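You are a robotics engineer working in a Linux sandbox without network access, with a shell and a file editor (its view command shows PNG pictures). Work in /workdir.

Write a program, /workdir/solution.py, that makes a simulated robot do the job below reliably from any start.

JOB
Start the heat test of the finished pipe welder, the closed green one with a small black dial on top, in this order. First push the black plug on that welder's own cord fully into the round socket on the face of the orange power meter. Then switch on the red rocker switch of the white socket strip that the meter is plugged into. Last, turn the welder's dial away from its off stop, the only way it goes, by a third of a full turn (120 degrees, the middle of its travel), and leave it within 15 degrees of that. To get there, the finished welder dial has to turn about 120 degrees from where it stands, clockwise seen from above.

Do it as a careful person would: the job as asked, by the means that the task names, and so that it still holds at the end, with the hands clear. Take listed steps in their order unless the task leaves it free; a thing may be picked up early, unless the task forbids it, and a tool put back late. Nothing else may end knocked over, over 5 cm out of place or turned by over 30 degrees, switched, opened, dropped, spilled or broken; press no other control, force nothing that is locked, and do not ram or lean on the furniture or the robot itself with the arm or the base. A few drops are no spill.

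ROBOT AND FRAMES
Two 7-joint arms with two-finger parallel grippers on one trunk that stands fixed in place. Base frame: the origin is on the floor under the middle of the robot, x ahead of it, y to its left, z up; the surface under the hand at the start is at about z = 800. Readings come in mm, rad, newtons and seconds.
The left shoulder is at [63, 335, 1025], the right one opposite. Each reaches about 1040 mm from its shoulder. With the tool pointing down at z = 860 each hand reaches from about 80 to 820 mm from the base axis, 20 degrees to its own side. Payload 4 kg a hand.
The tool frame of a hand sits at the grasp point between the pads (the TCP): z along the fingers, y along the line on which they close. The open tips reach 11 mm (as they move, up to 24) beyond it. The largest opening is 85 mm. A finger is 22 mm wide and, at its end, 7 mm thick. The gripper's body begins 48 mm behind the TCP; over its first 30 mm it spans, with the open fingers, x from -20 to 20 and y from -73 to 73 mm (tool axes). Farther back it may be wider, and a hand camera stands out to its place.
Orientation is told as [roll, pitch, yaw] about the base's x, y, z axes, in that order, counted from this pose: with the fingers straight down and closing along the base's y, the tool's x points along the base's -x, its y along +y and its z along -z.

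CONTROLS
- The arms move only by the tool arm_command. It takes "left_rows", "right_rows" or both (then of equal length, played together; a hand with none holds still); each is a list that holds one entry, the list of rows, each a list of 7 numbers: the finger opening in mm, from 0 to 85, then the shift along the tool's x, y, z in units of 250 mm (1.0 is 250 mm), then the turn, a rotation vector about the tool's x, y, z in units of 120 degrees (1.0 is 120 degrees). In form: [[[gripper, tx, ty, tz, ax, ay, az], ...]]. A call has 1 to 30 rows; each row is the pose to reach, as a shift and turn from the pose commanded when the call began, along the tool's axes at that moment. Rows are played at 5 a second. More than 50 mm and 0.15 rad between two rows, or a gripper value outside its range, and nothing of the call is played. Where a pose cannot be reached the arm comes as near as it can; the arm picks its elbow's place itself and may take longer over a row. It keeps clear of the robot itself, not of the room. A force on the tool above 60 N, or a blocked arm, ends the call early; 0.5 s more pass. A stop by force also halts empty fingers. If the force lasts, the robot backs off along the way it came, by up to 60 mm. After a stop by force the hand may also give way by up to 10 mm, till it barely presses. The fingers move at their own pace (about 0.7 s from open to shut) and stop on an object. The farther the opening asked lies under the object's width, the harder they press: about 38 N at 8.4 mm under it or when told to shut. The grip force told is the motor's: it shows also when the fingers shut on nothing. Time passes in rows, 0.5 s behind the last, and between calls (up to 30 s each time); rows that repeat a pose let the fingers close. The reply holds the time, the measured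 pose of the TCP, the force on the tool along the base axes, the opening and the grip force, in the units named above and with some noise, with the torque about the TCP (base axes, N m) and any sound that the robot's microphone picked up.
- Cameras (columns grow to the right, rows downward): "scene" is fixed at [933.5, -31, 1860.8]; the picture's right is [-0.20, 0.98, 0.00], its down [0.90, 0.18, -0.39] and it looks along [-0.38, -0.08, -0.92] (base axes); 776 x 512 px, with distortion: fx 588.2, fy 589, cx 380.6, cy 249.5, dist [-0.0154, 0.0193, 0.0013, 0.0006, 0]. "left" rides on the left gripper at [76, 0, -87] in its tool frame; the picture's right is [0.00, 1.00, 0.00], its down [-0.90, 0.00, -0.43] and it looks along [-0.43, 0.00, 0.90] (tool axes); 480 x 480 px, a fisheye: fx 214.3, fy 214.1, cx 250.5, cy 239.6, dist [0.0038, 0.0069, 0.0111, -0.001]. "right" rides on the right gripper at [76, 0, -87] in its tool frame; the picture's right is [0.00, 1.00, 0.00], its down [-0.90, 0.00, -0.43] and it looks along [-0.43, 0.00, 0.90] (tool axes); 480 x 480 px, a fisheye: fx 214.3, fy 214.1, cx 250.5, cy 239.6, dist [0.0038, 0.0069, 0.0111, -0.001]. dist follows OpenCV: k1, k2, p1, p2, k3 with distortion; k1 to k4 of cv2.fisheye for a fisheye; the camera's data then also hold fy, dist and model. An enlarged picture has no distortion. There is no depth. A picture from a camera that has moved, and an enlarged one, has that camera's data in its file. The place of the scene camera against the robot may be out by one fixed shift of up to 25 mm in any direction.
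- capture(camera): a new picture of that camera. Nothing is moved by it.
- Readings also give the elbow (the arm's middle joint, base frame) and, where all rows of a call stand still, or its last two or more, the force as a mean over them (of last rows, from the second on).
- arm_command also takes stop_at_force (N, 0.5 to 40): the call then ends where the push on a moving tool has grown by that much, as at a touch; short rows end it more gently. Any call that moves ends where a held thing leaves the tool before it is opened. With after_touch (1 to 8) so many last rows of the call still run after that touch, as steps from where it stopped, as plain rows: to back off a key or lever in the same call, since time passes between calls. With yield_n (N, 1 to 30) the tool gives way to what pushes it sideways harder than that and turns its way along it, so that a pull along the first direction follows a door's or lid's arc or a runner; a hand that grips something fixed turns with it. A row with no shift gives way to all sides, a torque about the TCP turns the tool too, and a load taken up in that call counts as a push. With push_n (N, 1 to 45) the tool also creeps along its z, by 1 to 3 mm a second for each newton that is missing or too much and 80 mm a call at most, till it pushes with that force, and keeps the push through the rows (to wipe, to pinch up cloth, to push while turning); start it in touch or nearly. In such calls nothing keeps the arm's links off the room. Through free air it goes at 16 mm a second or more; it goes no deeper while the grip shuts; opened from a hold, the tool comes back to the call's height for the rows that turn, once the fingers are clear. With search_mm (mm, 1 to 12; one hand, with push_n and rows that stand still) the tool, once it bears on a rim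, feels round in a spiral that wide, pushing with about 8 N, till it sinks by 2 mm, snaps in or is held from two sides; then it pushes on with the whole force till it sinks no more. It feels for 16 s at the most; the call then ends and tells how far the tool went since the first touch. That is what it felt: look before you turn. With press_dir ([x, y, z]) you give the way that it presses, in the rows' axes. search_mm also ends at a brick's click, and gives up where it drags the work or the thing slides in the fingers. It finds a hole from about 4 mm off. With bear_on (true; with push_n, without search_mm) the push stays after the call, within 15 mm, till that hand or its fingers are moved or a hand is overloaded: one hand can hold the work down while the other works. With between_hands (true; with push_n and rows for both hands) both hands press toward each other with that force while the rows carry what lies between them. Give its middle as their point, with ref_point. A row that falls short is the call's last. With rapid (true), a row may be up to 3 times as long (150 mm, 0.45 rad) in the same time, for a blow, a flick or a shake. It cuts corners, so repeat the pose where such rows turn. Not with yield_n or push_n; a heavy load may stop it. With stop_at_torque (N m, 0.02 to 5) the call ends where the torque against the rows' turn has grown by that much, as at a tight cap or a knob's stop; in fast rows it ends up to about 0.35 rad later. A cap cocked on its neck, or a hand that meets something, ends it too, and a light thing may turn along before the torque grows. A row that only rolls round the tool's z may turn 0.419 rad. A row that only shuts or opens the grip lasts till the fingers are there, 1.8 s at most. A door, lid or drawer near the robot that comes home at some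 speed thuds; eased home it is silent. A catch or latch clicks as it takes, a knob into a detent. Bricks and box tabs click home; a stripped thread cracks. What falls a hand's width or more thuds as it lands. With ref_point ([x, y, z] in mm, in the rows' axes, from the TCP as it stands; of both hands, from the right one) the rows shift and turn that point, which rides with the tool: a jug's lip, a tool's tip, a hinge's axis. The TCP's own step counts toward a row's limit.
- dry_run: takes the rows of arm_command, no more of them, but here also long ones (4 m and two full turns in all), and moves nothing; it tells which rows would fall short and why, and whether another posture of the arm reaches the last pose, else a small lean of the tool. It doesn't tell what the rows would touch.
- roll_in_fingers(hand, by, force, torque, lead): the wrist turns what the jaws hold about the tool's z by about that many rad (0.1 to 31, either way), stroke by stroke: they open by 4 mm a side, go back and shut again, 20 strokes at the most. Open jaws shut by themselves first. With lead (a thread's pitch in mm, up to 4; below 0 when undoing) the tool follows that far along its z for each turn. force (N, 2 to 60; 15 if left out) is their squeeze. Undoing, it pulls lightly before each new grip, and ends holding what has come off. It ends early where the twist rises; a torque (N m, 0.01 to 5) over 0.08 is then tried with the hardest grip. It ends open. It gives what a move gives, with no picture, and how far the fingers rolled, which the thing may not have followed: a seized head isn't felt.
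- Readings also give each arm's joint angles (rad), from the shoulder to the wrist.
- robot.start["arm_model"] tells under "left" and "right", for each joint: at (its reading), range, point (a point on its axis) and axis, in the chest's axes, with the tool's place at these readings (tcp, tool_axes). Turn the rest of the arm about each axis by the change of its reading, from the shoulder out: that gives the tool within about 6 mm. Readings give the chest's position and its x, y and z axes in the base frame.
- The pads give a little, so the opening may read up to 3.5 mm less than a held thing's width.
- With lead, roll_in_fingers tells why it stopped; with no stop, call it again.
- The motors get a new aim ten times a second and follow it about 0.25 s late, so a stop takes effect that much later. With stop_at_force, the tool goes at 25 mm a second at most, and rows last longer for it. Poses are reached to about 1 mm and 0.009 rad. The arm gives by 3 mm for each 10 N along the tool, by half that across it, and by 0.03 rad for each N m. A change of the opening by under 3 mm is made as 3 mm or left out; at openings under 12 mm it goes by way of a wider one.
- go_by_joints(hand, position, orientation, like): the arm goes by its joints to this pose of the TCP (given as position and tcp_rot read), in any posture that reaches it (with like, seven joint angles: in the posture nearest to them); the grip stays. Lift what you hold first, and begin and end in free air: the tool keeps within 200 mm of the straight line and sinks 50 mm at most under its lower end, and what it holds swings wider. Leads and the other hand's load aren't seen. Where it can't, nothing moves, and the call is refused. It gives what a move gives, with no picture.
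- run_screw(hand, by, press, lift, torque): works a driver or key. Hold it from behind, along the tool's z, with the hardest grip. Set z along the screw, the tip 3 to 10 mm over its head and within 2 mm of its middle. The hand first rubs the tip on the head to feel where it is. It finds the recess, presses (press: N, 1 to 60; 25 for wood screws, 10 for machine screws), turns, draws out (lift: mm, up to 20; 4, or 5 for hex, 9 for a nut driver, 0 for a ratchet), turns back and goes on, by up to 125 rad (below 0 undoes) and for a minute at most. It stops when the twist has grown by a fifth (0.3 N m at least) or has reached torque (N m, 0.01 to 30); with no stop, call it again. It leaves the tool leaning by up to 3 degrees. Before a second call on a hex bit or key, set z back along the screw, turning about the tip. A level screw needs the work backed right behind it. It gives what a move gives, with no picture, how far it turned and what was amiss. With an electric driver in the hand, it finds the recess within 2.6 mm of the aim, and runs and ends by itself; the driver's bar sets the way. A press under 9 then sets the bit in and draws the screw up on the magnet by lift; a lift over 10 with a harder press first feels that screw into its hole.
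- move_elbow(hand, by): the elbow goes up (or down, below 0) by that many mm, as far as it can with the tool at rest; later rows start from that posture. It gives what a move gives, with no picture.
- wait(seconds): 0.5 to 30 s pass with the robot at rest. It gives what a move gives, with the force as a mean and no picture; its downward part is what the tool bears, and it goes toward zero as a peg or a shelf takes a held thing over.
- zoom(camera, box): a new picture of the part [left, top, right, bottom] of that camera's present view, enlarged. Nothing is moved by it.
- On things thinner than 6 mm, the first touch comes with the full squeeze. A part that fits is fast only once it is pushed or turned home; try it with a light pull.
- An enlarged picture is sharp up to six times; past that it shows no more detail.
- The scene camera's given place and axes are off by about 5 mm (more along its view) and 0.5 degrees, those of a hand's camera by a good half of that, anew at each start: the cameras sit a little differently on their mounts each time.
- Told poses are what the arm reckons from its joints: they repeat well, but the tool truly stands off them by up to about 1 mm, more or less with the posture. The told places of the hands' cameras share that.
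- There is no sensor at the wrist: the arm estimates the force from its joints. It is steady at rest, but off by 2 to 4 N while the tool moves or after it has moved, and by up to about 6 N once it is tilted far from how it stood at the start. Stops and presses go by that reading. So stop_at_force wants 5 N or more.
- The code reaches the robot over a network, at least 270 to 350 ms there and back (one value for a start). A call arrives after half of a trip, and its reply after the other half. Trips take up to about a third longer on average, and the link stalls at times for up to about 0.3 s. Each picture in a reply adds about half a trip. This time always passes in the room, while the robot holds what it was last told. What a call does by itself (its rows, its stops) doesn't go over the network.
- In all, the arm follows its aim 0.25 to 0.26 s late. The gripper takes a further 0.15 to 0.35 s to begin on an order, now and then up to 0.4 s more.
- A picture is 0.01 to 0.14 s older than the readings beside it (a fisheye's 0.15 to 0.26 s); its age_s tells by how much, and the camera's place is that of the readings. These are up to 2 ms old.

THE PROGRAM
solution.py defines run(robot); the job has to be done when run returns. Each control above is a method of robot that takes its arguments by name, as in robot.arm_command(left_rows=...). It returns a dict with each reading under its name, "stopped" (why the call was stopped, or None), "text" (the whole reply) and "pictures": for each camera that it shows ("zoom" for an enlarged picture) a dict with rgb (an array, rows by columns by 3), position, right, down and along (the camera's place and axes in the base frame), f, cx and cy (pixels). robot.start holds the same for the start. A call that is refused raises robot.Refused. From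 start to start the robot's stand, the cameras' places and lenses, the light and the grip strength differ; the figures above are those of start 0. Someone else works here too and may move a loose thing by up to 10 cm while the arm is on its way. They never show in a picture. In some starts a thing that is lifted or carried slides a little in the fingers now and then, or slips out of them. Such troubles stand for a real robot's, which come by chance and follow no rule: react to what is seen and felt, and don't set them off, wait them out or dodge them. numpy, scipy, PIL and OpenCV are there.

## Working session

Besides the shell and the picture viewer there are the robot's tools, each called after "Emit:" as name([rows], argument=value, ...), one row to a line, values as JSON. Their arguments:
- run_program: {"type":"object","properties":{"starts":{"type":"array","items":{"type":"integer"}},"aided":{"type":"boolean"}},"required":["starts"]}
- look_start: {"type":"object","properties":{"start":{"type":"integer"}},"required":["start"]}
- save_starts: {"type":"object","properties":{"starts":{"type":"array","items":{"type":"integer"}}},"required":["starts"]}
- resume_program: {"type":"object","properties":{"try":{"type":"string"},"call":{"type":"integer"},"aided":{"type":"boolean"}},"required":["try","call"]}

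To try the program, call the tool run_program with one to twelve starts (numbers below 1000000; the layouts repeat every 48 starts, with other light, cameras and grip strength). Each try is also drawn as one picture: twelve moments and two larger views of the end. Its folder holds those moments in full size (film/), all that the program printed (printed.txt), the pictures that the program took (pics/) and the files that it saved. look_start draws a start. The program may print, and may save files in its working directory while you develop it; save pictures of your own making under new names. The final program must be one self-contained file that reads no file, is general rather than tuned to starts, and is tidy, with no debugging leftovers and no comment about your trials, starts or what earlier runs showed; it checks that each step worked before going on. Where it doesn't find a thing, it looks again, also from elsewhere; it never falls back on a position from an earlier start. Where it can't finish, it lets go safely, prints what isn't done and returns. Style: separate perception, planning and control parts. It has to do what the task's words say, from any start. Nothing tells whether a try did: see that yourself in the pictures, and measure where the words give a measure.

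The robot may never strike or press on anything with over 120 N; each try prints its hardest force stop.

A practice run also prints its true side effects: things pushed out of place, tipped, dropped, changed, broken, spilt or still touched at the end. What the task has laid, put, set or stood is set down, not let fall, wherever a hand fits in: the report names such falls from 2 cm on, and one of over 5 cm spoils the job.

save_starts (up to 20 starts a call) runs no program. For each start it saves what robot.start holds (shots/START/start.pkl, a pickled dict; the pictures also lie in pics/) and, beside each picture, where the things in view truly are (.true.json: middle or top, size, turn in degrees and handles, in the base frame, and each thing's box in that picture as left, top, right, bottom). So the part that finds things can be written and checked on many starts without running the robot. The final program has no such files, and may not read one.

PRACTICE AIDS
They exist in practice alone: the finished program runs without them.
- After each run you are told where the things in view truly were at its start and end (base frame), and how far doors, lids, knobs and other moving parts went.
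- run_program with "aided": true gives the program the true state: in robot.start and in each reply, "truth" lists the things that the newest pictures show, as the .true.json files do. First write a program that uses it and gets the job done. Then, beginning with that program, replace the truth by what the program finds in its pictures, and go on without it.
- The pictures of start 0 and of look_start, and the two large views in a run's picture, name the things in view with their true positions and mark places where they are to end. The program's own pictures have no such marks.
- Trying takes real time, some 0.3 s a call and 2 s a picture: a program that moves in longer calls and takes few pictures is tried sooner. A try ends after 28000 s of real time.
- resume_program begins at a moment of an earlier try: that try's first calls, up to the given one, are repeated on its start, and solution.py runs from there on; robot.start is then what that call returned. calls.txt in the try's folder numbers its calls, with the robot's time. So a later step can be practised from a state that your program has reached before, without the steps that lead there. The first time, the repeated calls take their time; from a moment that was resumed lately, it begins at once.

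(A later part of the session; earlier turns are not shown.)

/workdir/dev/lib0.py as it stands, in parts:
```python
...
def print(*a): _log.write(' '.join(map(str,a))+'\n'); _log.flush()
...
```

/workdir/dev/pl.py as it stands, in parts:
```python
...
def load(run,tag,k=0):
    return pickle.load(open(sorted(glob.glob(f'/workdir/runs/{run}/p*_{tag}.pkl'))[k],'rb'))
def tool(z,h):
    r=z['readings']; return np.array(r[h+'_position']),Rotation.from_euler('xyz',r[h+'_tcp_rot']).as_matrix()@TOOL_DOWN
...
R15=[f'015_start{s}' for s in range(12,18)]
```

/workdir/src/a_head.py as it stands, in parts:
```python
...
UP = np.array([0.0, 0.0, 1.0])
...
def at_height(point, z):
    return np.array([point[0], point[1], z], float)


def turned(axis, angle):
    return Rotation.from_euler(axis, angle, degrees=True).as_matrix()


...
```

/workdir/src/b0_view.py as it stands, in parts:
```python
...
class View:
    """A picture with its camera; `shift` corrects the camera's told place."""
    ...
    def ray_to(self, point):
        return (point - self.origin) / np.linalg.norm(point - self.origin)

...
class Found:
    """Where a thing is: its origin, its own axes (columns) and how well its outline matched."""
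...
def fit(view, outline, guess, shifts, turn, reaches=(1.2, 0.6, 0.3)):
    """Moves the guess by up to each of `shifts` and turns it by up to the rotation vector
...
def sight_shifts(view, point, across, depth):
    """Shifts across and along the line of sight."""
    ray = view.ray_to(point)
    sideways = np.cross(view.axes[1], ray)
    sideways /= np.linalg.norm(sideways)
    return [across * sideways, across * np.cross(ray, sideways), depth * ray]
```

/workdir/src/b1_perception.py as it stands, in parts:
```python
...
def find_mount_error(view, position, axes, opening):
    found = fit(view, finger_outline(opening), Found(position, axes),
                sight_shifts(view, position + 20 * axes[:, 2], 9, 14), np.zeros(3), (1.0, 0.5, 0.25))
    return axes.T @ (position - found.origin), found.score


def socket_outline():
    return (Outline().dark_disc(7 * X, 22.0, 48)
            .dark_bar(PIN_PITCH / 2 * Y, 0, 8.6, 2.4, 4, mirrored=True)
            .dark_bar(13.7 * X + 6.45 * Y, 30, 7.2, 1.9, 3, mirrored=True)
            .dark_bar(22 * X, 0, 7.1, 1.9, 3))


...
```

```bash
cd /workdir; cat src/b1_perception.py src/c_reach.py src/d_control.py
```

```text
# ======================================================================================
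# Perception: the things
# ======================================================================================

X, Y = toward(0), toward(90)
PLUG_WIDTH, PLUG_THICKNESS, PIN_LENGTH, PIN_PITCH = 24.0, 16.0, 16.0, 12.7


def finger_outline(opening):
    tip, inner = 21.0, opening / 2
    return (Outline()
            .edge([-11, inner, tip - 25], [-11, inner, tip], -Y, 12, mirrored=True)
            .edge([-11, inner, tip], [11, inner, tip], -Y, 10, mirrored=True)
            .edge([11, inner, tip], [11, inner + 7, tip], UP, 10, either=True, mirrored=True))


def find_mount_error(view, position, axes, opening):
    found = fit(view, finger_outline(opening), Found(position, axes),
                sight_shifts(view, position + 20 * axes[:, 2], 9, 14), np.zeros(3), (1.0, 0.5, 0.25))
    return axes.T @ (position - found.origin), found.score


def socket_outline():
    return (Outline().dark_disc(7 * X, 22.0, 48)
            .dark_bar(PIN_PITCH / 2 * Y, 0, 8.6, 2.4, 4, mirrored=True)
            .dark_bar(13.7 * X + 6.45 * Y, 30, 7.2, 1.9, 3, mirrored=True)
            .dark_bar(22 * X, 0, 7.1, 1.9, 3))


def plug_outline(sight=-UP):
    """The lying plug; origin in the middle of its face, x along the pins."""
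    front, back = (6.0, -6.0) if sight[0] > 0 else (-6.0, 6.0)
    outline = Outline().edge([0, -10, front], [0, 10, front], X, 6)
    side = [(-1, 12), (-6.5, 12), (-10, 10), (-24, 9.6), (-30.3, 4.4), (-43, 3.5)]
    for (x0, y0), (x1, y1) in zip(side, side[1:]):
        outline.edge([x0, y0, 0], [x1, y1, 0], Y, int((x0 - x1) / 2) + 1, room=(y1, 9), mirrored=True)
    return outline
SHOULDERS = {"left": np.array([60.0, 330.0, 1025.0]), "right": np.array([60.0, -330.0, 1025.0])}
WRIST_LENGTH = 310.0
EASY_REACH, FULL_REACH = 705.0, 724.0


def wrist_offset(side, pose):
    return pose.position - WRIST_LENGTH * pose.axes[:, 2] - SHOULDERS[side]


def stretch(side, pose):
    """How far the wrist is from the shoulder in this pose."""
    return float(np.linalg.norm(wrist_offset(side, pose)))


def drawn_in(side, pose, reach=EASY_REACH):
    """The pose, drawn level toward the shoulder until the elbow stays bent."""
    offset = wrist_offset(side, pose)
    radius = np.hypot(*offset[:2])
    allowed = np.sqrt(max(reach ** 2 - offset[2] ** 2, 200.0 ** 2))
    return pose if radius <= allowed else pose.shifted(at_height(offset, 0) * (allowed / radius - 1))


def canted_in(side, pose):
    """The pose with the tool tipped away from the shoulder as far as the reach needs."""
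    outward = toward(heading_of(pose.position - SHOULDERS[side]))
    for angle in range(13):
        canted = replace(pose, cant=tuple(angle * np.cross(outward, UP)))
        if stretch(side, canted) <= FULL_REACH - 4:
            break
    return canted
# ======================================================================================
# Control
# ======================================================================================

class Link:
    """Calls the robot; keeps the newest readings and the sounds heard."""

    def __init__(self, robot):
        self.robot = robot
        self.readings = robot.start
        self.sounds = []

    def call(self, name, **arguments):
        reply = getattr(self.robot, name)(**arguments)
        if "left_position" in reply:
            self.readings = reply
        self.sounds += [line for line in reply["text"].splitlines() if line.startswith("heard")]
        return reply

    def heard(self, word):
        return any(word in line for line in self.sounds)


class Hand:
    """One arm with its gripper and camera."""
    ROWS_PER_CALL, TURN_PER_ROW, TURN_PER_CALL = 30, 7.0, 140.0

    def __init__(self, link, side):
        self.link, self.side = link, side
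        self.opening = 85.0
        self.lens = link.readings["pictures"][side]
        self.mount = self.axes.T @ (self.lens["position"] - self.position)
        self.mount_axes = {key: self.axes.T @ self.lens[key] for key in ("right", "down", "along")}
        self.mount_error = np.zeros(3)

    def _read(self, name):
        return np.array(self.link.readings[f"{self.side}_{name}"], float)

    @property
    def position(self):
        return self._read("position")

    @property
    def axes(self):
        return Rotation.from_euler("xyz", self._read("tcp_rot")).as_matrix() @ TOOL_DOWN

    @property
    def width(self):
        return float(self._read("grip_width"))

    @property
    def force(self):
        return self._read("force")

    @property
    def pose(self):
        """The measured pose, its heading unwrapped by the last joint's angle."""
        axes = self.axes
        heading = heading_of(axes[:, 1]) + 90
        lean = float(np.degrees(np.arctan2(axes[:, 2] @ toward(heading), -axes[2, 2])))
        plain = Pose(self.position, heading, lean)
        roll = np.degrees(self._read("joint angles")[6]) * (-1 if self.side == "left" else 1)
        rough = heading_of(wrist_offset(self.side, plain)) + roll
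        cant = Rotation.from_matrix(axes @ plain.axes.T).as_rotvec(degrees=True)
        return Pose(self.position, rough + wrap(heading - rough), lean, tuple(cant))

    def _play(self, steps, **options):
        """Plays (shift, turn) steps given in the present tool axes."""
        rows = [[float(self.opening), *(np.asarray(shift) / 250).tolist(), *(np.asarray(turn) / 120).tolist()]
                for shift, turn in steps]
        return self.link.call("arm_command", **{f"{self.side}_rows": [rows]}, **options)

    def move(self, *goals, step=40.0, **options):
        """Goes through the poses in straight lines; False if something stopped it."""
        path, start = [], self.pose
        for goal in goals:
            reach = max(EASY_REACH, stretch(self.side, start), stretch(self.side, goal))
            turn = (np.hypot(goal.heading - start.heading, goal.lean - start.lean)
                    + np.linalg.norm(np.subtract(goal.cant, start.cant)))
            count = int(max(np.linalg.norm(goal.position - start.position) / step, turn / self.TURN_PER_ROW)) + 1
            path += [drawn_in(self.side, start.blend(goal, (i + 1) / count), reach) for i in range(count)]
            start = goal
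        while path:
            origin, axes, steps = self.position, self.axes, []
            while path and len(steps) < self.ROWS_PER_CALL:
                turn = Rotation.from_matrix(axes.T @ path[0].axes).as_rotvec(degrees=True)
                if steps and np.linalg.norm(turn) > self.TURN_PER_CALL:
                    break
                shift = axes.T @ (path[0].position - origin)
                gap = np.linalg.norm(shift - (steps[-1][0] if steps else 0))
                if gap > 48:
                    last_shift, last_turn = steps[-1] if steps else (0, 0)
                    share = 40 / gap
                    shift, turn = last_shift + share * (shift - last_shift), last_turn + share * (turn - last_turn)
                else:
                    path.pop(0)
                steps.append((shift, turn))
            if self._play(steps, **options)["stopped"]:
                return False
        return True

    def grip(self, opening):
        """Drives the fingers to the opening and gives the width they stop at."""
        self.opening = opening
        self._play([(np.zeros(3), np.zeros(3))])
        return self.width

    def push(self, direction, force, rows=10, **options):
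        """Stands still and pushes along a base direction with this force."""
        return self._play([(np.zeros(3), np.zeros(3))] * rows, push_n=force,
                          press_dir=(self.axes.T @ direction).tolist(), **options)

    def roll(self, angle, per_row, settle=0, **options):
        """Turns about the fingers' own line; a positive angle is clockwise seen from behind."""
        count = min(int(abs(angle) / per_row) + 1, self.ROWS_PER_CALL - settle)
        angles = [0.0] * settle + [angle * (i + 1) / count for i in range(count)]
        return self._play([(np.zeros(3), a * UP) for a in angles], **options)

    def _view(self, picture):
        return View(picture, self.axes @ self.mount_error)

    def look_around(self):
        return self._view(self.link.call("capture", camera=self.side)["pictures"][self.side])

    def look(self, target, radius):
        """An enlarged view of the ball of this radius around a base point."""
        lens = dict(self.lens, position=self.position + self.axes @ self.mount,
                    **{key: self.axes @ axis for key, axis in self.mount_axes.items()})
        box = self._view(lens).box_around(target, radius)
        return self._view(self.link.call("zoom", camera=self.side, box=box)["pictures"]["zoom"])
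```

```bash
cd /workdir; cat dev/collect.py dev/harness.py dev/pl.py dev/lib2.py dev/t_fing.py dev/mont.py
```

```text
def run(robot):
    N=start_no(robot); rng=np.random.default_rng(N)
    spy=Spy(robot); link=Link(spy); L,R=Hand(link,'left'),Hand(link,'right'); T=spy.truth
    P='finished welder plug'
    def C(n): return np.array(T[n]['centre'])
    def look(h,tag,p,r): spy.tag=tag; return h.look(np.array(p,float),r)
    def around(h,tag): spy.tag=tag; return h.look_around()
    def fingers(h,tag): return look(h,tag,h.position+h.axes@[0,0,15],42)
    home=C(P); met=C('power meter'); dial=C('finished welder dial'); sw=np.array(T['socket strip switch']['pivot'])
    L.opening=R.opening=50
    L.move(Pose(np.array([530,300,1160.]),0)); R.move(Pose(np.array([530,-330,1160.]),0))
    around(L,'survey'); around(R,'survey'); spy.tag='survey'; link.call('capture',camera='scene')
    look(L,'far_meter',met,80); look(L,'far_sw',sw,60); look(R,'far_dial',dial,100); look(R,'far_plug',home,60); fingers(R,'fing0'); fingers(L,'fing0')
    def grasp(h,lean,back,z,tag,dh=0):
        def gp():
            c,yaw=C(P),T[P]['yaw']
            pose=Pose(at_height(c-back*toward(yaw),z),yaw+dh,lean)
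            return pose.shifted(-14*pose.axes[:,2])
        g=gp(); h.opening=50
        h.move(drawn_in(h.side,g.shifted(130*UP-40*toward(g.heading)))); look(h,tag+'_high',C(P),110); fingers(h,'fing1')
        g=gp(); log('stretch',stretch(h.side,g),g); h.move(g.shifted(35*UP)); look(h,tag+'_low',C(P),45)
        g=gp(); h.move(g,step=12,stop_at_force=10); h.grip(0); look(h,tag+'_held',C(P),30); return g
    g=grasp(R,12,1,815,'r')
    q=replace(g,position=g.position+[-100,140,0],heading=10)
    R.move(g.shifted(25*UP),q.shifted(25*UP),step=20); R.move(q.shifted(.5*UP),step=10); R.grip(45); R.move(q.shifted(100*UP))
    look(R,'r_laid',C(P),70)
    R.move(Pose(np.array([450,-520,1050.]),0))
    lean=[55,55,48,63,55,70][N%6]; back=[7,10,7,7,13,8][N%6]
    g=grasp(L,lean,back,814.5 if lean>60 else 814,'l')
    sock=at_height(met+15*toward(-67),857); X,Y=met[:2]
    path=[g.shifted(60*UP),Pose(np.array([X+130,Y-400,960]),15,60),Pose(np.array([X+200,Y-320,1010]),15,60),Pose(np.array([X+220,Y-240,1010]),25,55),Pose(np.array([X+150,Y-150,970]),65,25),Pose(sock+[0,-30,100],113,-35)]
    L.move(*[drawn_in('left',p) for p in path],step=20)
    def hover(z,shift,lean_):
        around(L,'tmp') if z>30 else None
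        tilt=lean_+90-lean
        rel=L.axes.T@(C(P)-L.position); pose=Pose(sock+z*UP+shift*toward(113),113,lean_)
        tip=rel+28*np.array([np.cos(np.radians(lean)),0,np.sin(np.radians(lean))])
        L.move(pose.shifted(-pose.axes@tip),step=20)
    hover(40,0,-35); look(L,'hovA',sock+20*UP,50)
    hover(15,8,-35); look(L,'hovB',sock+10*UP,34)
    hover(15,8,lean-90); look(L,'hovB2',sock+10*UP,34)
    hover(5,0,lean-90); look(L,'hovC',sock+8*UP,32)
    log('before',T[P],T['power meter'])
    L.push(-UP,45,search_mm=4); look(L,'in',sock+8*UP,34); log('after',T[P],T['power meter'])
    L.grip(45); p=L.pose; L.move(p.shifted(-70*p.axes[:,2]),step=20); look(L,'seated',sock+8*UP,40); look(L,'meter_off',met+25*UP,80); log('free',T[P],T['power meter'])
    L.move(L.pose.shifted(130*UP+30*toward(113)))
    L.opening=0
    top=Pose(sw+[-45,0,190],17,10); L.move(drawn_in('left',top)); look(L,'sw_top',sw,50)
    press=Pose(sw+9.5*toward(17)+6*UP,-73,-12); press=press.shifted(-press.axes@[11,0,24])
    L.move(drawn_in('left',press.shifted(150*UP))); look(L,'sw_mid',sw,40)
    log('stretch',stretch('left',press.shifted(40*UP)))
    L.move(press.shifted(40*UP)); look(L,'sw_low',sw,30)
    L.move(press.shifted(4*UP),step=15); L.push(-UP,15,rows=5); log(T['socket strip switch'])
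    L.move(press.shifted(40*UP)); look(L,'sw_on',sw,30); log(T['socket strip switch'])
    L.move(drawn_in('left',press.shifted(200*UP)),Pose(met+[-120,60,260],0,10)); look(L,'meter_on',met+25*UP,80)
    R.opening=30
    R.move(Pose(np.array([530,-330,1160.]),0)); around(R,'survey2'); dial=C('finished welder dial')
    view=drawn_in('right',Pose(dial+[-30,0,90],0,25)); R.move(view); look(R,'dial_wide',dial,120); look(R,'dial_top',dial,30)
    g=canted_in('right',Pose(at_height(dial,850),120)); g=g.shifted(-24*g.axes[:,2]); log('dial',g,stretch('right',g))
    R.move(drawn_in('right',g.shifted(70*UP),FULL_REACH),); R.move(drawn_in('right',g.shifted(25*UP),FULL_REACH+3)); look(R,'dial_low',dial,30)
    R.move(g,step=10,stop_at_force=8); R.grip(0); R.roll(120,8,settle=4,push_n=17); R.grip(30)
    R.move(drawn_in('right',R.pose.shifted(30*UP),FULL_REACH+3),view); look(R,'dial_wide2',dial,120); look(R,'dial_top2',dial,30); log(T['finished welder dial'])
    R.move(Pose(np.array([530,-330,1160.]),0)); around(R,'survey3'); look(L,'meter_end',met+25*UP,80)
import pickle as _pk
_log=open('log.txt','w')
def log(*a): _log.write(' '.join(map(str,a))+'\n'); _log.flush()
class Spy:
    def __init__(s,robot): s.r=robot; s.start=robot.start; s.Refused=robot.Refused; s.last=robot.start; s.n=0; s.tag=''; s.truth={}; s.note(robot.start); s.resume()
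    def resume(s):
        if 'left' in (s.start.get('pictures') or {}) and 'right' in s.start['pictures']: return
        pics={}
        for c in ('scene','right','left'):
            rep=s.r.capture(camera=c); pics.update(rep['pictures']); s.note(rep)
        s.start=s.last=dict(s.start,pictures=pics); log('capture keys',list(rep))
    def plug(s,h):
        t=s.truth.get('finished welder plug')
        if not t: return ''
        r=s.last; R=Rotation.from_euler('xyz',r[h+'_tcp_rot']).as_matrix()@TOOL_DOWN
        rel=R.T@(np.array(t['centre'])-r[h+'_position'])
        if np.linalg.norm(rel)>60: return ''
        y=R[:,1]; lean=np.degrees(np.arctan2(R[:,2]@toward(heading_of(y)+90),-R[2,2]))
        return f"PLUG rel {np.round(rel,1)} tilt {t['tilt']} pitch {t['tilt']-lean:.0f}"
    def note(s,rep):
        for t in rep.get('truth',[]) or []: s.truth[t['name']]=t
    def __getattr__(s,name):
        def f(**kw):
            rep=getattr(s.r,name)(**kw); s.n+=1; s.note(rep)
            if 'left_position' in rep: s.last=rep
            if name=='arm_command':
                h='left' if 'left_rows' in kw else 'right'
                ex=[l for l in rep['text'].split('\n') if not l.startswith(('right_','left_','chest','time','right joints','left joints')) or 'mean' in l and h in l]
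                log(s.n,h,len(kw[h+'_rows'][0]),'t',rep['time'],rep[h+'_position'],'F',rep[h+'_force'],'w',rep[h+'_grip_width'],'J',np.round(rep[h+'_joint angles'],2).tolist(),{k:v for k,v in kw.items() if 'rows' not in k and k!='press_dir'} or '',ex or '',s.plug(h))
            for cam,z in (rep.get('pictures') or {}).items():
                nm=f"p{s.n:03d}_{kw.get('camera',cam)}_{s.tag}"; s.tag=''
                _pk.dump(dict(z,readings={k:v for k,v in s.last.items() if k.startswith(('left_','right_'))},truth=dict(s.truth)),open(nm+'.pkl','wb'))
                cv2.imwrite(nm+'.png',z['rgb'][...,::-1]); log(s.n,name,nm)
            return rep
        return f
import pickle,glob,json,re,sys,time
exec(open('/workdir/src/a_head.py').read()); exec(open('/workdir/src/b0_view.py').read())
import os
if os.path.exists('/workdir/src/b1_perception.py'): exec(open('/workdir/src/b1_perception.py').read())
np.set_printoptions(precision=1,suppress=True,linewidth=200)
def load(run,tag,k=0):
    return pickle.load(open(sorted(glob.glob(f'/workdir/runs/{run}/p*_{tag}.pkl'))[k],'rb'))
def tool(z,h):
    r=z['readings']; return np.array(r[h+'_position']),Rotation.from_euler('xyz',r[h+'_tcp_rot']).as_matrix()@TOOL_DOWN
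def ortho(v,c,half,res,z=None,yaw=0):
    n=int(2*half/res); g=(np.arange(n)-(n-1)/2)*res; A,B=np.meshgrid(g,g,indexing='ij'); Q=turned('z',yaw)
    P=np.array(c,float)+A[...,None]*Q[:,0]+B[...,None]*Q[:,1]
    u,w=v.project(P); return cv2.remap(v.rgb,u.astype('f4'),w.astype('f4'),cv2.INTER_CUBIC).clip(0,255)
def show(ims,cols,name='a'):
    ims=[np.ascontiguousarray(i).clip(0,255).astype('u1') for i in ims]; ims=[np.dstack([i]*3) if i.ndim==2 else i for i in ims]
    H=max(i.shape[0] for i in ims); W=max(i.shape[1] for i in ims)
    ims=[np.pad(i,((0,H-i.shape[0]),(0,W-i.shape[1]),(0,0))) for i in ims]
    while len(ims)%cols: ims.append(ims[0]*0)
    cv2.imwrite(f'/workdir/dev/{name}.png',np.vstack([np.hstack(ims[i:i+cols]) for i in range(0,len(ims),cols)])[...,::-1])
R15=[f'015_start{s}' for s in range(12,18)]
def start_no(robot):
    key=round(float(robot.start['pictures']['scene']['position'][0]),1)
    return KEYS.get(key,-1)
KEYS= {933.5: 0, 703.5: 1, 513.3: 2, 861.1: 3, 741.4: 4, 939.0: 5, 629.3: 6, 798.5: 7, 767.5: 8, 841.3: 9, 742.8: 10, 885.7: 11, 897.1: 12, 785.2: 13, 675.3: 14, 650.5: 15, 635.6: 16, 824.9: 17, 793.9: 18, 727.7: 19, 797.4: 20, 709.5: 21, 652.3: 22, 700.8: 23, 711.6: 24, 360.7: 25, 589.3: 26, 827.2: 27, 677.4: 28, 646.9: 29, 483.4: 30, 717.9: 31, 933.4: 32, 674.2: 33, 446.8: 34, 636.5: 35, 698.8: 36, 697.9: 37, 864.7: 38, 914.1: 39}
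exec(open('/workdir/dev/pl.py').read())
def draw(v,o,f,gain=1.5):
    im=(v.rgb*gain).clip(0,255).astype('u1').copy(); u,w=v.project(f.origin+o.points@f.axes.T)
    for a,b in zip(u,w): cv2.circle(im,(int(a*8),int(b*8)),8,(255,0,255),-1,cv2.LINE_AA,3)
    return im
if __name__=='__main__':
  ims=[]
  for r in R15:
    for h in('right','left'):
        z=load(r,h+'_fing1'); v=View(z); p,R=tool(z,h); w=z['readings'][h+'_grip_width']; t=time.time()
        e,s=find_mount_error(v,p,R,w); z0=load(r,h+'_fing0'); e0,s0=find_mount_error(View(z0),*tool(z0,h),z0['readings'][h+'_grip_width'])
        msg=''
        if h=='left':
            for tag in('hovA','hovB','far_meter'):
                z2=load(r,tag); m=np.array(z2['truth']['power meter']['centre']); s_=at_height(m+[5.3,-15.3,0],857); R2=tool(z2,h)[1]; v2=View(z2,R2@e)
                f=fit(v2,socket_outline(),Found(s_,turned('z',-67)),sight_shifts(v2,s_,8,10),5*UP); msg+=f' {tag} {f.origin-s_} {f.heading:.1f} {f.score:.2f}'
        print(r[4:],h,w,e,round(s,2),e0,round(s0,2),msg)
        if r in R15[:2]: ims.append(draw(v,finger_outline(w),Found(p-R@e,R)))
  show(ims,4)
import sys,cv2,numpy as np
cols=int(sys.argv[1]); H=int(sys.argv[2]); ims=[]
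for f in sys.argv[3:]:
    im=cv2.imread(f); im=cv2.resize(im,(int(im.shape[1]*H/im.shape[0]),H),interpolation=cv2.INTER_AREA if H<im.shape[0] else cv2.INTER_CUBIC)
    cv2.putText(im,'/'.join(f.split('/')[-3:]).replace('runs/','').replace('pics/','')[:-4],(4,14),0,.45,(0,255,255),1); ims.append(im)
rows=[np.hstack(ims[i:i+cols]) for i in range(0,len(ims),cols)]
W=max(r.shape[1] for r in rows)
cv2.imwrite('/workdir/dev/a.png',np.vstack([np.pad(r,((0,0),(0,W-r.shape[1]),(0,0))) for r in rows]))
```

```bash
cd /workdir; ls runs/015_start13 | grep -v pkl | tr '\n' ' '; python dev/mont.py 3 480 runs/015_start13/p*_right_survey.png runs/015_start13/p*_left_survey.png runs/015_start13/p*_far_plug.png runs/015_start13/p*_r_high.png runs/015_start13/p*_r_low.png runs/015_start13/p*_l_low.png
```

```text
calls.txt film film.png log.txt p005_left_survey.png p006_right_survey.png p007_scene_survey.png p008_left_far_meter.png p009_left_far_sw.png p010_right_far_dial.png p011_right_far_plug.png p012_right_fing0.png p013_left_fing0.png p015_right_r_high.png p016_right_fing1.png p018_right_r_low.png p021_right_r_held.png p026_right_r_laid.png p029_left_l_high.png p030_left_fing1.png p032_left_l_low.png p035_left_l_held.png p038_left_tmp.png p040_left_hovA.png p042_left_hovB.png p044_left_hovB2.png p046_left_hovC.png p048_left_in.png p051_left_seated.png p052_left_meter_off.png p055_left_sw_top.png p057_left_sw_mid.png p059_left_sw_low.png p063_left_sw_on.png p065_left_meter_on.png p067_right_survey2.png p069_right_dial_wide.png p070_right_dial_top.png p073_right_dial_low.png p079_right_dial_wide2.png p080_right_dial_top2.png p082_right_survey3.png p083_left_meter_end.png pics printed.txt solution.py 
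```

View /workdir/dev/a.png

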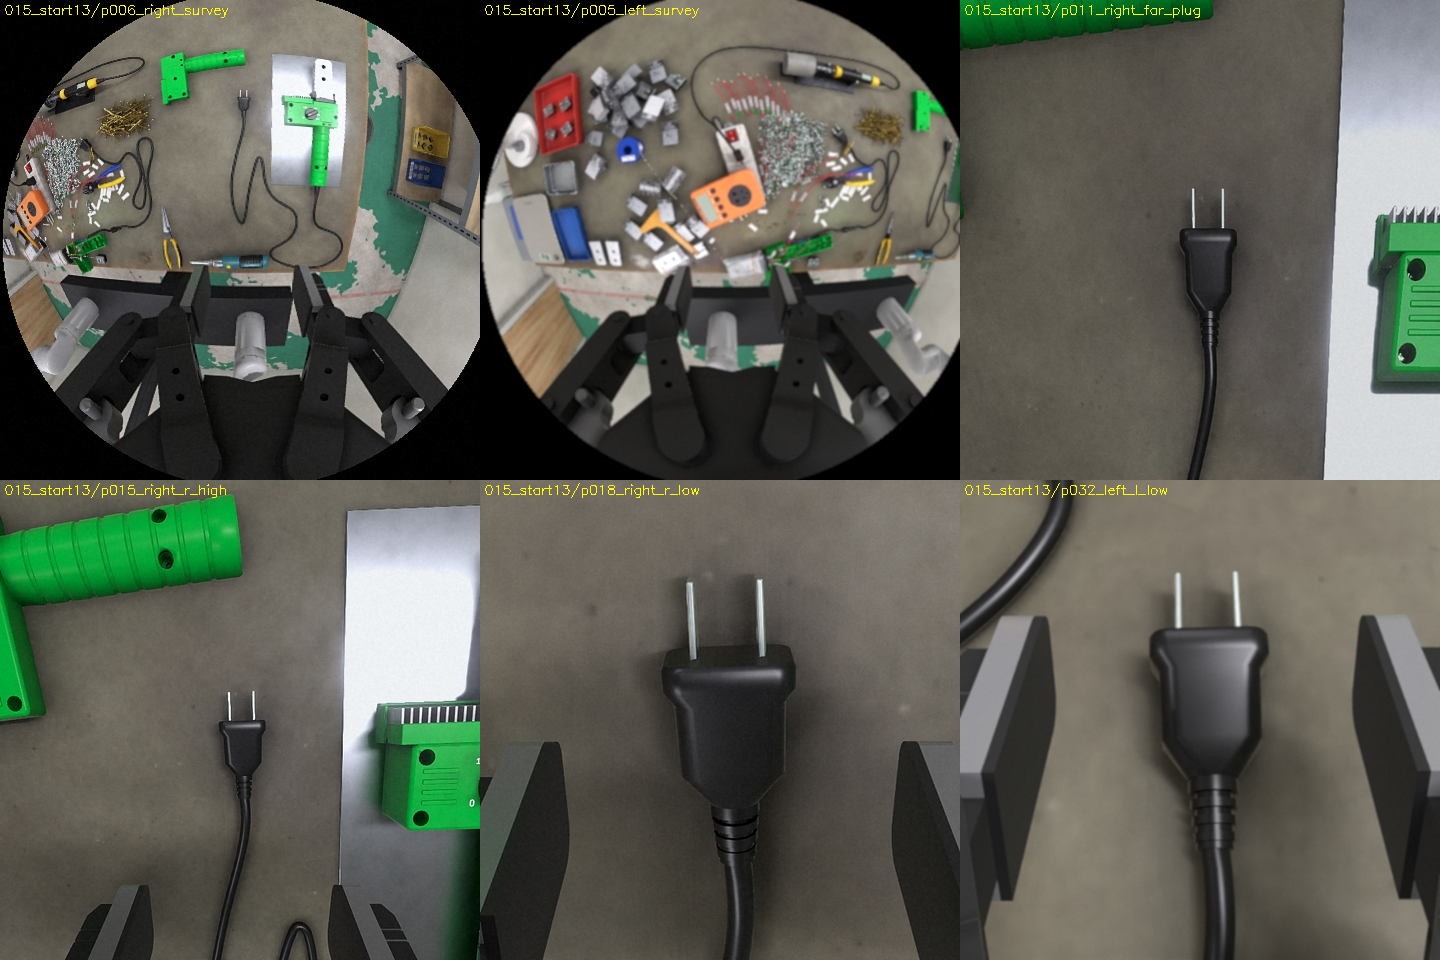

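View /workdir/start0/pics/000_scene.png

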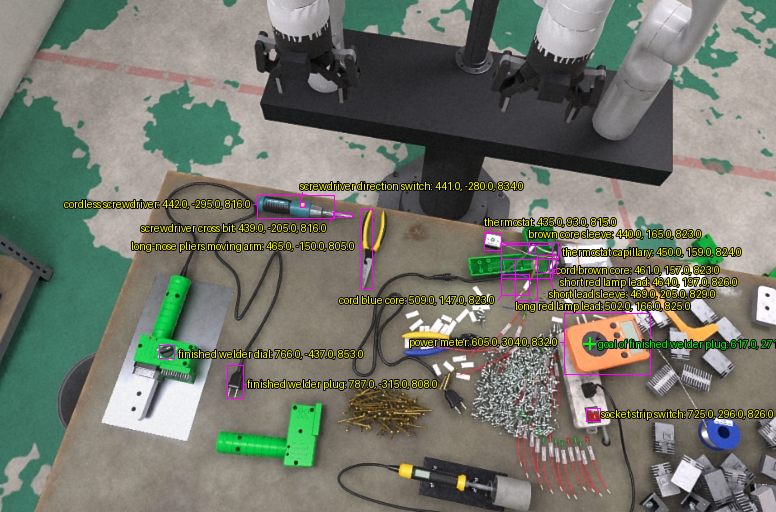

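```bash
cd /workdir; python dev/mont.py 4 400 runs/015_start1{2,3,4,5,6,7}/p*_hovB.png runs/015_start1{2,4}/p*_hovB2.png runs/015_start1{2,3}/p*_l_held.png  runs/015_start1{2,3}/p*_in.png; python - <<'E'
exec(open('/workdir/dev/pl.py').read())
z=load(R15[0],'hovB'); print(z['truth']['finished welder plug'], z['truth']['power meter'], z['rgb'].shape, z['f'])
E
```

```text
{'name': 'finished welder plug', 'centre': [608.0, 298.0, 900.0], 'size': [16.0, 24.0, 56.0], 'yaw': -68.0, 'tilt': 23, 'foot_top_z': [871.0, 929.0]} {'name': 'power meter', 'centre': [605.0, 304.0, 832.0], 'size': [128.0, 82.0, 49.0], 'yaw': -67.0, 'tilt': 0, 'foot_top_z': [808.0, 857.0]} (480, 480, 3) 1082.0
```

View /workdir/dev/a.png

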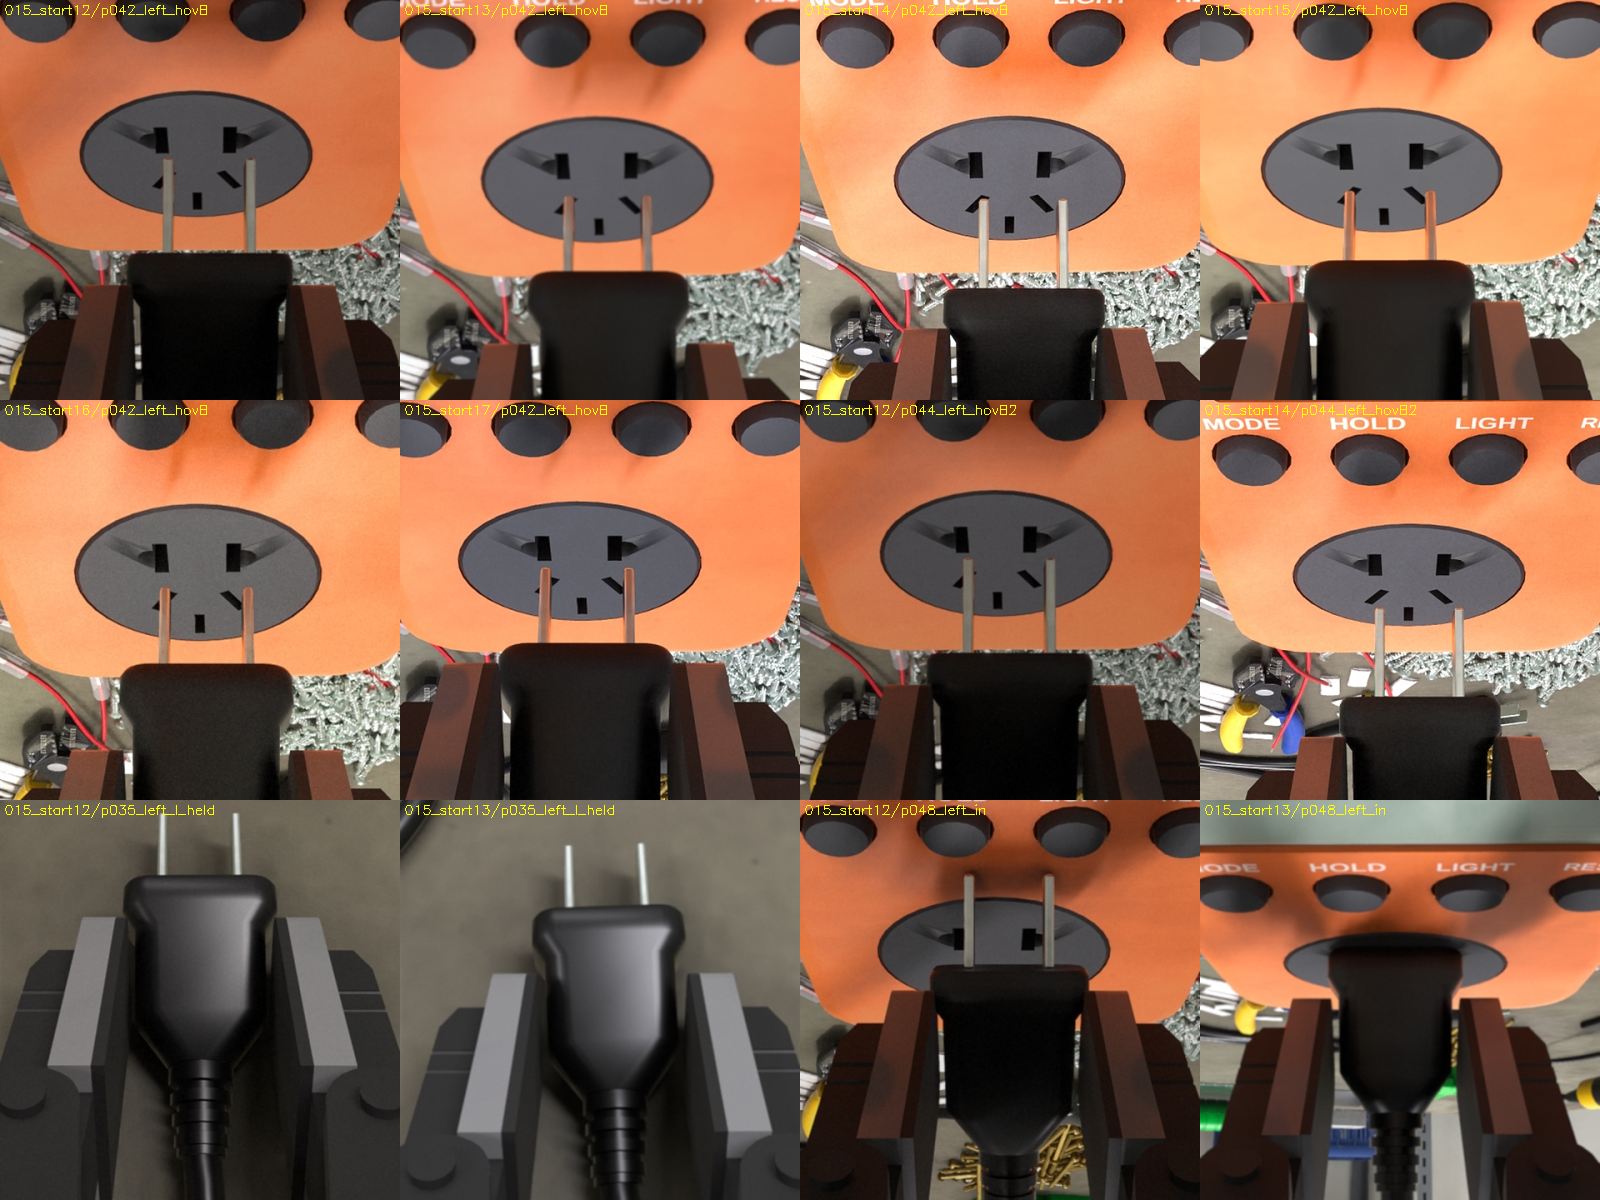

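```bash
cd /workdir; cat > dev/t_cal.py <<'E'
exec(open('/workdir/dev/pl.py').read())
from scipy.optimize import least_squares
obs=[];fe=[]
for i,r in enumerate(R15):
    z=load(r,'left_fing1'); p,R=tool(z,'left'); e,s=find_mount_error(View(z),p,R,z['readings']['left_grip_width']); fe.append(e)
    for tag in('hovA','hovB','hovB2','far_meter','meter_off','meter_on'):
        if tag.startswith('meter') and r[-2:] not in('12','17'): continue
        if tag.startswith('meter'): continue
        z2=load(r,tag); m=np.array(z2['truth']['power meter']['centre']); s_=at_height(m+[5.3,-15.3,0],857); p2,R2=tool(z2,'left'); v2=View(z2,R2@e)
        f=fit(v2,socket_outline(),Found(s_,turned('z',-67)),sight_shifts(v2,s_,8,10),5*UP)
        ray=v2.ray_to(s_); d=f.origin-s_
        print(r[4:],tag,'d tool',R2.T@d,'depth',round(d@ray,1),'dist',round(np.linalg.norm(s_-v2.origin)),'across',R2.T@(d-(d@ray)*ray),round(f.score,2), m)
E
python dev/t_cal.py
```

```text
start12 hovA d tool [ 5.  -0.4 -0.4] depth -1.6 dist 178 across [ 4.6 -0.5  1.2] 0.93 [605. 304. 832.]
start12 hovB d tool [ 5.7 -0.4 -0.9] depth -3.0 dist 169 across [ 4.5 -0.4  1.9] 0.88 [605. 304. 832.]
start12 hovB2 d tool [ 5.6 -0.3 -0.7] depth -2.8 dist 169 across [ 4.5 -0.4  1.9] 0.88 [605. 304. 832.]
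start12 far_meter d tool [ 1.9 -1.7 -1.4] depth -1.4 dist 394 across [ 1.9 -1.7  0. ] 0.89 [605. 304. 832.]
start13 hovA d tool [ 3.4 -0.6  0.3] depth -0.4 dist 177 across [ 3.3 -0.6  0.8] 0.84 [505. 304. 832.]
start13 hovB d tool [ 3.8 -0.4  0.2] depth -1.3 dist 167 across [ 3.4 -0.4  1.4] 0.84 [505. 304. 832.]
start13 hovB2 d tool [ 3.7 -0.4  0.4] depth -1.0 dist 169 across [ 3.3 -0.4  1.3] 0.83 [505. 304. 832.]
start13 far_meter d tool [ 3.3 -0.7 -0.3] depth -1.2 dist 404 across [ 3.  -0.7  0.8] 0.8 [505. 304. 832.]
start14 hovA d tool [ 3.5 -0.9 -1.7] depth -2.5 dist 172 across [ 2.9 -0.9  0.7] 0.96 [505. 354. 832.]
start14 hovB d tool [ 3.7 -0.8 -1.2] depth -2.5 dist 162 across [ 2.7 -0.8  1.1] 0.92 [505. 354. 832.]
start14 hovB2 d tool [ 3.5 -0.8 -1.4] depth -2.6 dist 161 across [ 2.5 -0.8  1. ] 0.89 [505. 354. 832.]
start14 far_meter d tool [ 1.8 -2.7 -3.6] depth -3.7 dist 405 across [ 0.9 -3.1 -0. ] 0.91 [505. 354. 832.]
start15 hovA d tool [ 2.6 -1.3 -1.2] depth -1.8 dist 174 across [ 2.1 -1.4  0.6] 0.91 [555. 354. 832.]
start15 hovB d tool [ 3.4 -0.9 -1.6] depth -2.8 dist 167 across [ 2.2 -0.9  1. ] 0.86 [555. 354. 832.]
start15 hovB2 d tool [ 3.  -0.9 -1.2] depth -2.4 dist 167 across [ 2.1 -0.9  0.9] 0.91 [555. 354. 832.]
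start15 far_meter d tool [ 0.6  0.6 -2. ] depth -2.1 dist 394 across [0.3 0.4 0.1] 0.86 [555. 354. 832.]
start16 hovA d tool [ 4.3 -0.2  1.3] depth 0.4 dist 169 across [ 4.4 -0.2  1. ] 0.93 [605. 354. 832.]
start16 hovB d tool [4.2 0.3 0.6] depth -1.0 dist 161 across [3.8 0.3 1.5] 0.86 [605. 354. 832.]
start16 hovB2 d tool [4.4 0.2 0.7] depth -1.0 dist 161 across [4.  0.2 1.6] 0.87 [605. 354. 832.]
start16 far_meter d tool [ 2.3  0.  -1.1] depth -1.1 dist 385 across [ 2.3 -0.1 -0. ] 0.89 [605. 354. 832.]
start17 hovA d tool [ 3.4 -0.2 -1.4] depth -2.4 dist 174 across [ 2.7 -0.3  0.8] 0.96 [555. 304. 832.]
start17 hovB d tool [ 3.6 -0.3 -0.4] depth -1.9 dist 168 across [ 2.8 -0.4  1.3] 0.87 [555. 304. 832.]
start17 hovB2 d tool [ 3.9 -0.6 -0.6] depth -2.3 dist 169 across [ 2.8 -0.7  1.4] 0.71 [555. 304. 832.]
start17 far_meter d tool [ 1.5 -0.9 -3.2] depth -3.4 dist 389 across [ 1.1 -0.9  0.2] 0.93 [555. 304. 832.]
```

```bash
cd /workdir; sed -i 's/tip, inner = 21.0, opening \/ 2/tip, inner = 18.8, opening \/ 2 - 0.4/' src/b1_perception.py; python dev/t_cal.py | grep -v hovB2 | cut -c1-100; grep -h "fing1" -B2 runs/015_start1*/log.txt | grep -o " w [0-9.]*" | tr '\n' ' '
python dev/mont.py 4 400 runs/015_start1{2,3,4,5}/p*_right_fing1.png runs/015_start1{2,3,4,5}/p*_left_fing1.png
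```

```text
start12 hovA d tool [ 3.6 -0.4 -0.2] depth -1.1 dist 177 across [ 3.3 -0.4  0.8] 0.93 [605. 304. 832
start12 hovB d tool [ 4.3 -0.4 -0.7] depth -2.2 dist 169 across [ 3.4 -0.4  1.4] 0.88 [605. 304. 832
start12 far_meter d tool [ 0.4 -1.7 -1.2] depth -1.2 dist 394 across [ 0.4 -1.7  0. ] 0.89 [605. 304
start13 hovA d tool [ 1.7 -0.7  1.1] depth 0.7 dist 176 across [ 1.8 -0.7  0.4] 0.84 [505. 304. 832.
start13 hovB d tool [ 2.2 -0.5  1. ] depth 0.1 dist 166 across [ 2.2 -0.5  0.9] 0.84 [505. 304. 832.
start13 far_meter d tool [ 1.6 -0.8  0.5] depth 0.0 dist 402 across [ 1.6 -0.8  0.4] 0.8 [505. 304. 
start14 hovA d tool [ 2.7 -1.   0.3] depth -0.4 dist 170 across [ 2.7 -1.   0.7] 0.96 [505. 354. 832
start14 hovB d tool [ 3.  -1.   0.7] depth -0.5 dist 160 across [ 2.8 -1.   1.2] 0.92 [505. 354. 832
start14 far_meter d tool [ 1.1 -2.9 -1.7] depth -1.7 dist 403 across [ 0.7 -3.  -0.1] 0.91 [505. 354
start15 hovA d tool [ 1.2 -1.3 -1.4] depth -1.7 dist 174 across [ 0.8 -1.4  0.2] 0.91 [555. 354. 832
start15 hovB d tool [ 2.  -0.9 -1.9] depth -2.5 dist 166 across [ 1.  -0.9  0.4] 0.86 [555. 354. 832
start15 far_meter d tool [-0.8  0.6 -2.2] depth -2.2 dist 394 across [-1.1  0.4 -0.1] 0.86 [555. 354
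start16 hovA d tool [ 3.9 -0.6 -0.1] depth -0.9 dist 171 across [ 3.7 -0.6  0.8] 0.93 [605. 354. 832
start16 hovB d tool [ 3.8 -0.  -0.8] depth -2.1 dist 162 across [ 3.  -0.1  1.2] 0.86 [605. 354. 832
start16 far_meter d tool [ 1.9 -0.3 -2.6] depth -2.5 dist 387 across [ 1.9 -0.6 -0.1] 0.89 [605. 354
start17 hovA d tool [ 2.  -0.3 -2. ] depth -2.5 dist 174 across [ 1.3 -0.3  0.4] 0.96 [555. 304. 832
start17 hovB d tool [ 2.2 -0.4 -1. ] depth -1.9 dist 168 across [ 1.4 -0.4  0.7] 0.87 [555. 304. 832
start17 far_meter d tool [ 0.1 -1.  -3.8] depth -3.8 dist 389 across [-0.3 -0.9 -0. ] 0.93 [555. 304
 w 50.5  w 50.5  w 50.5  w 50.5  w 50.5  w 50.5  w 50.4  w 50.4  w 50.4  w 50.4  w 50.4  w 50.4 
```

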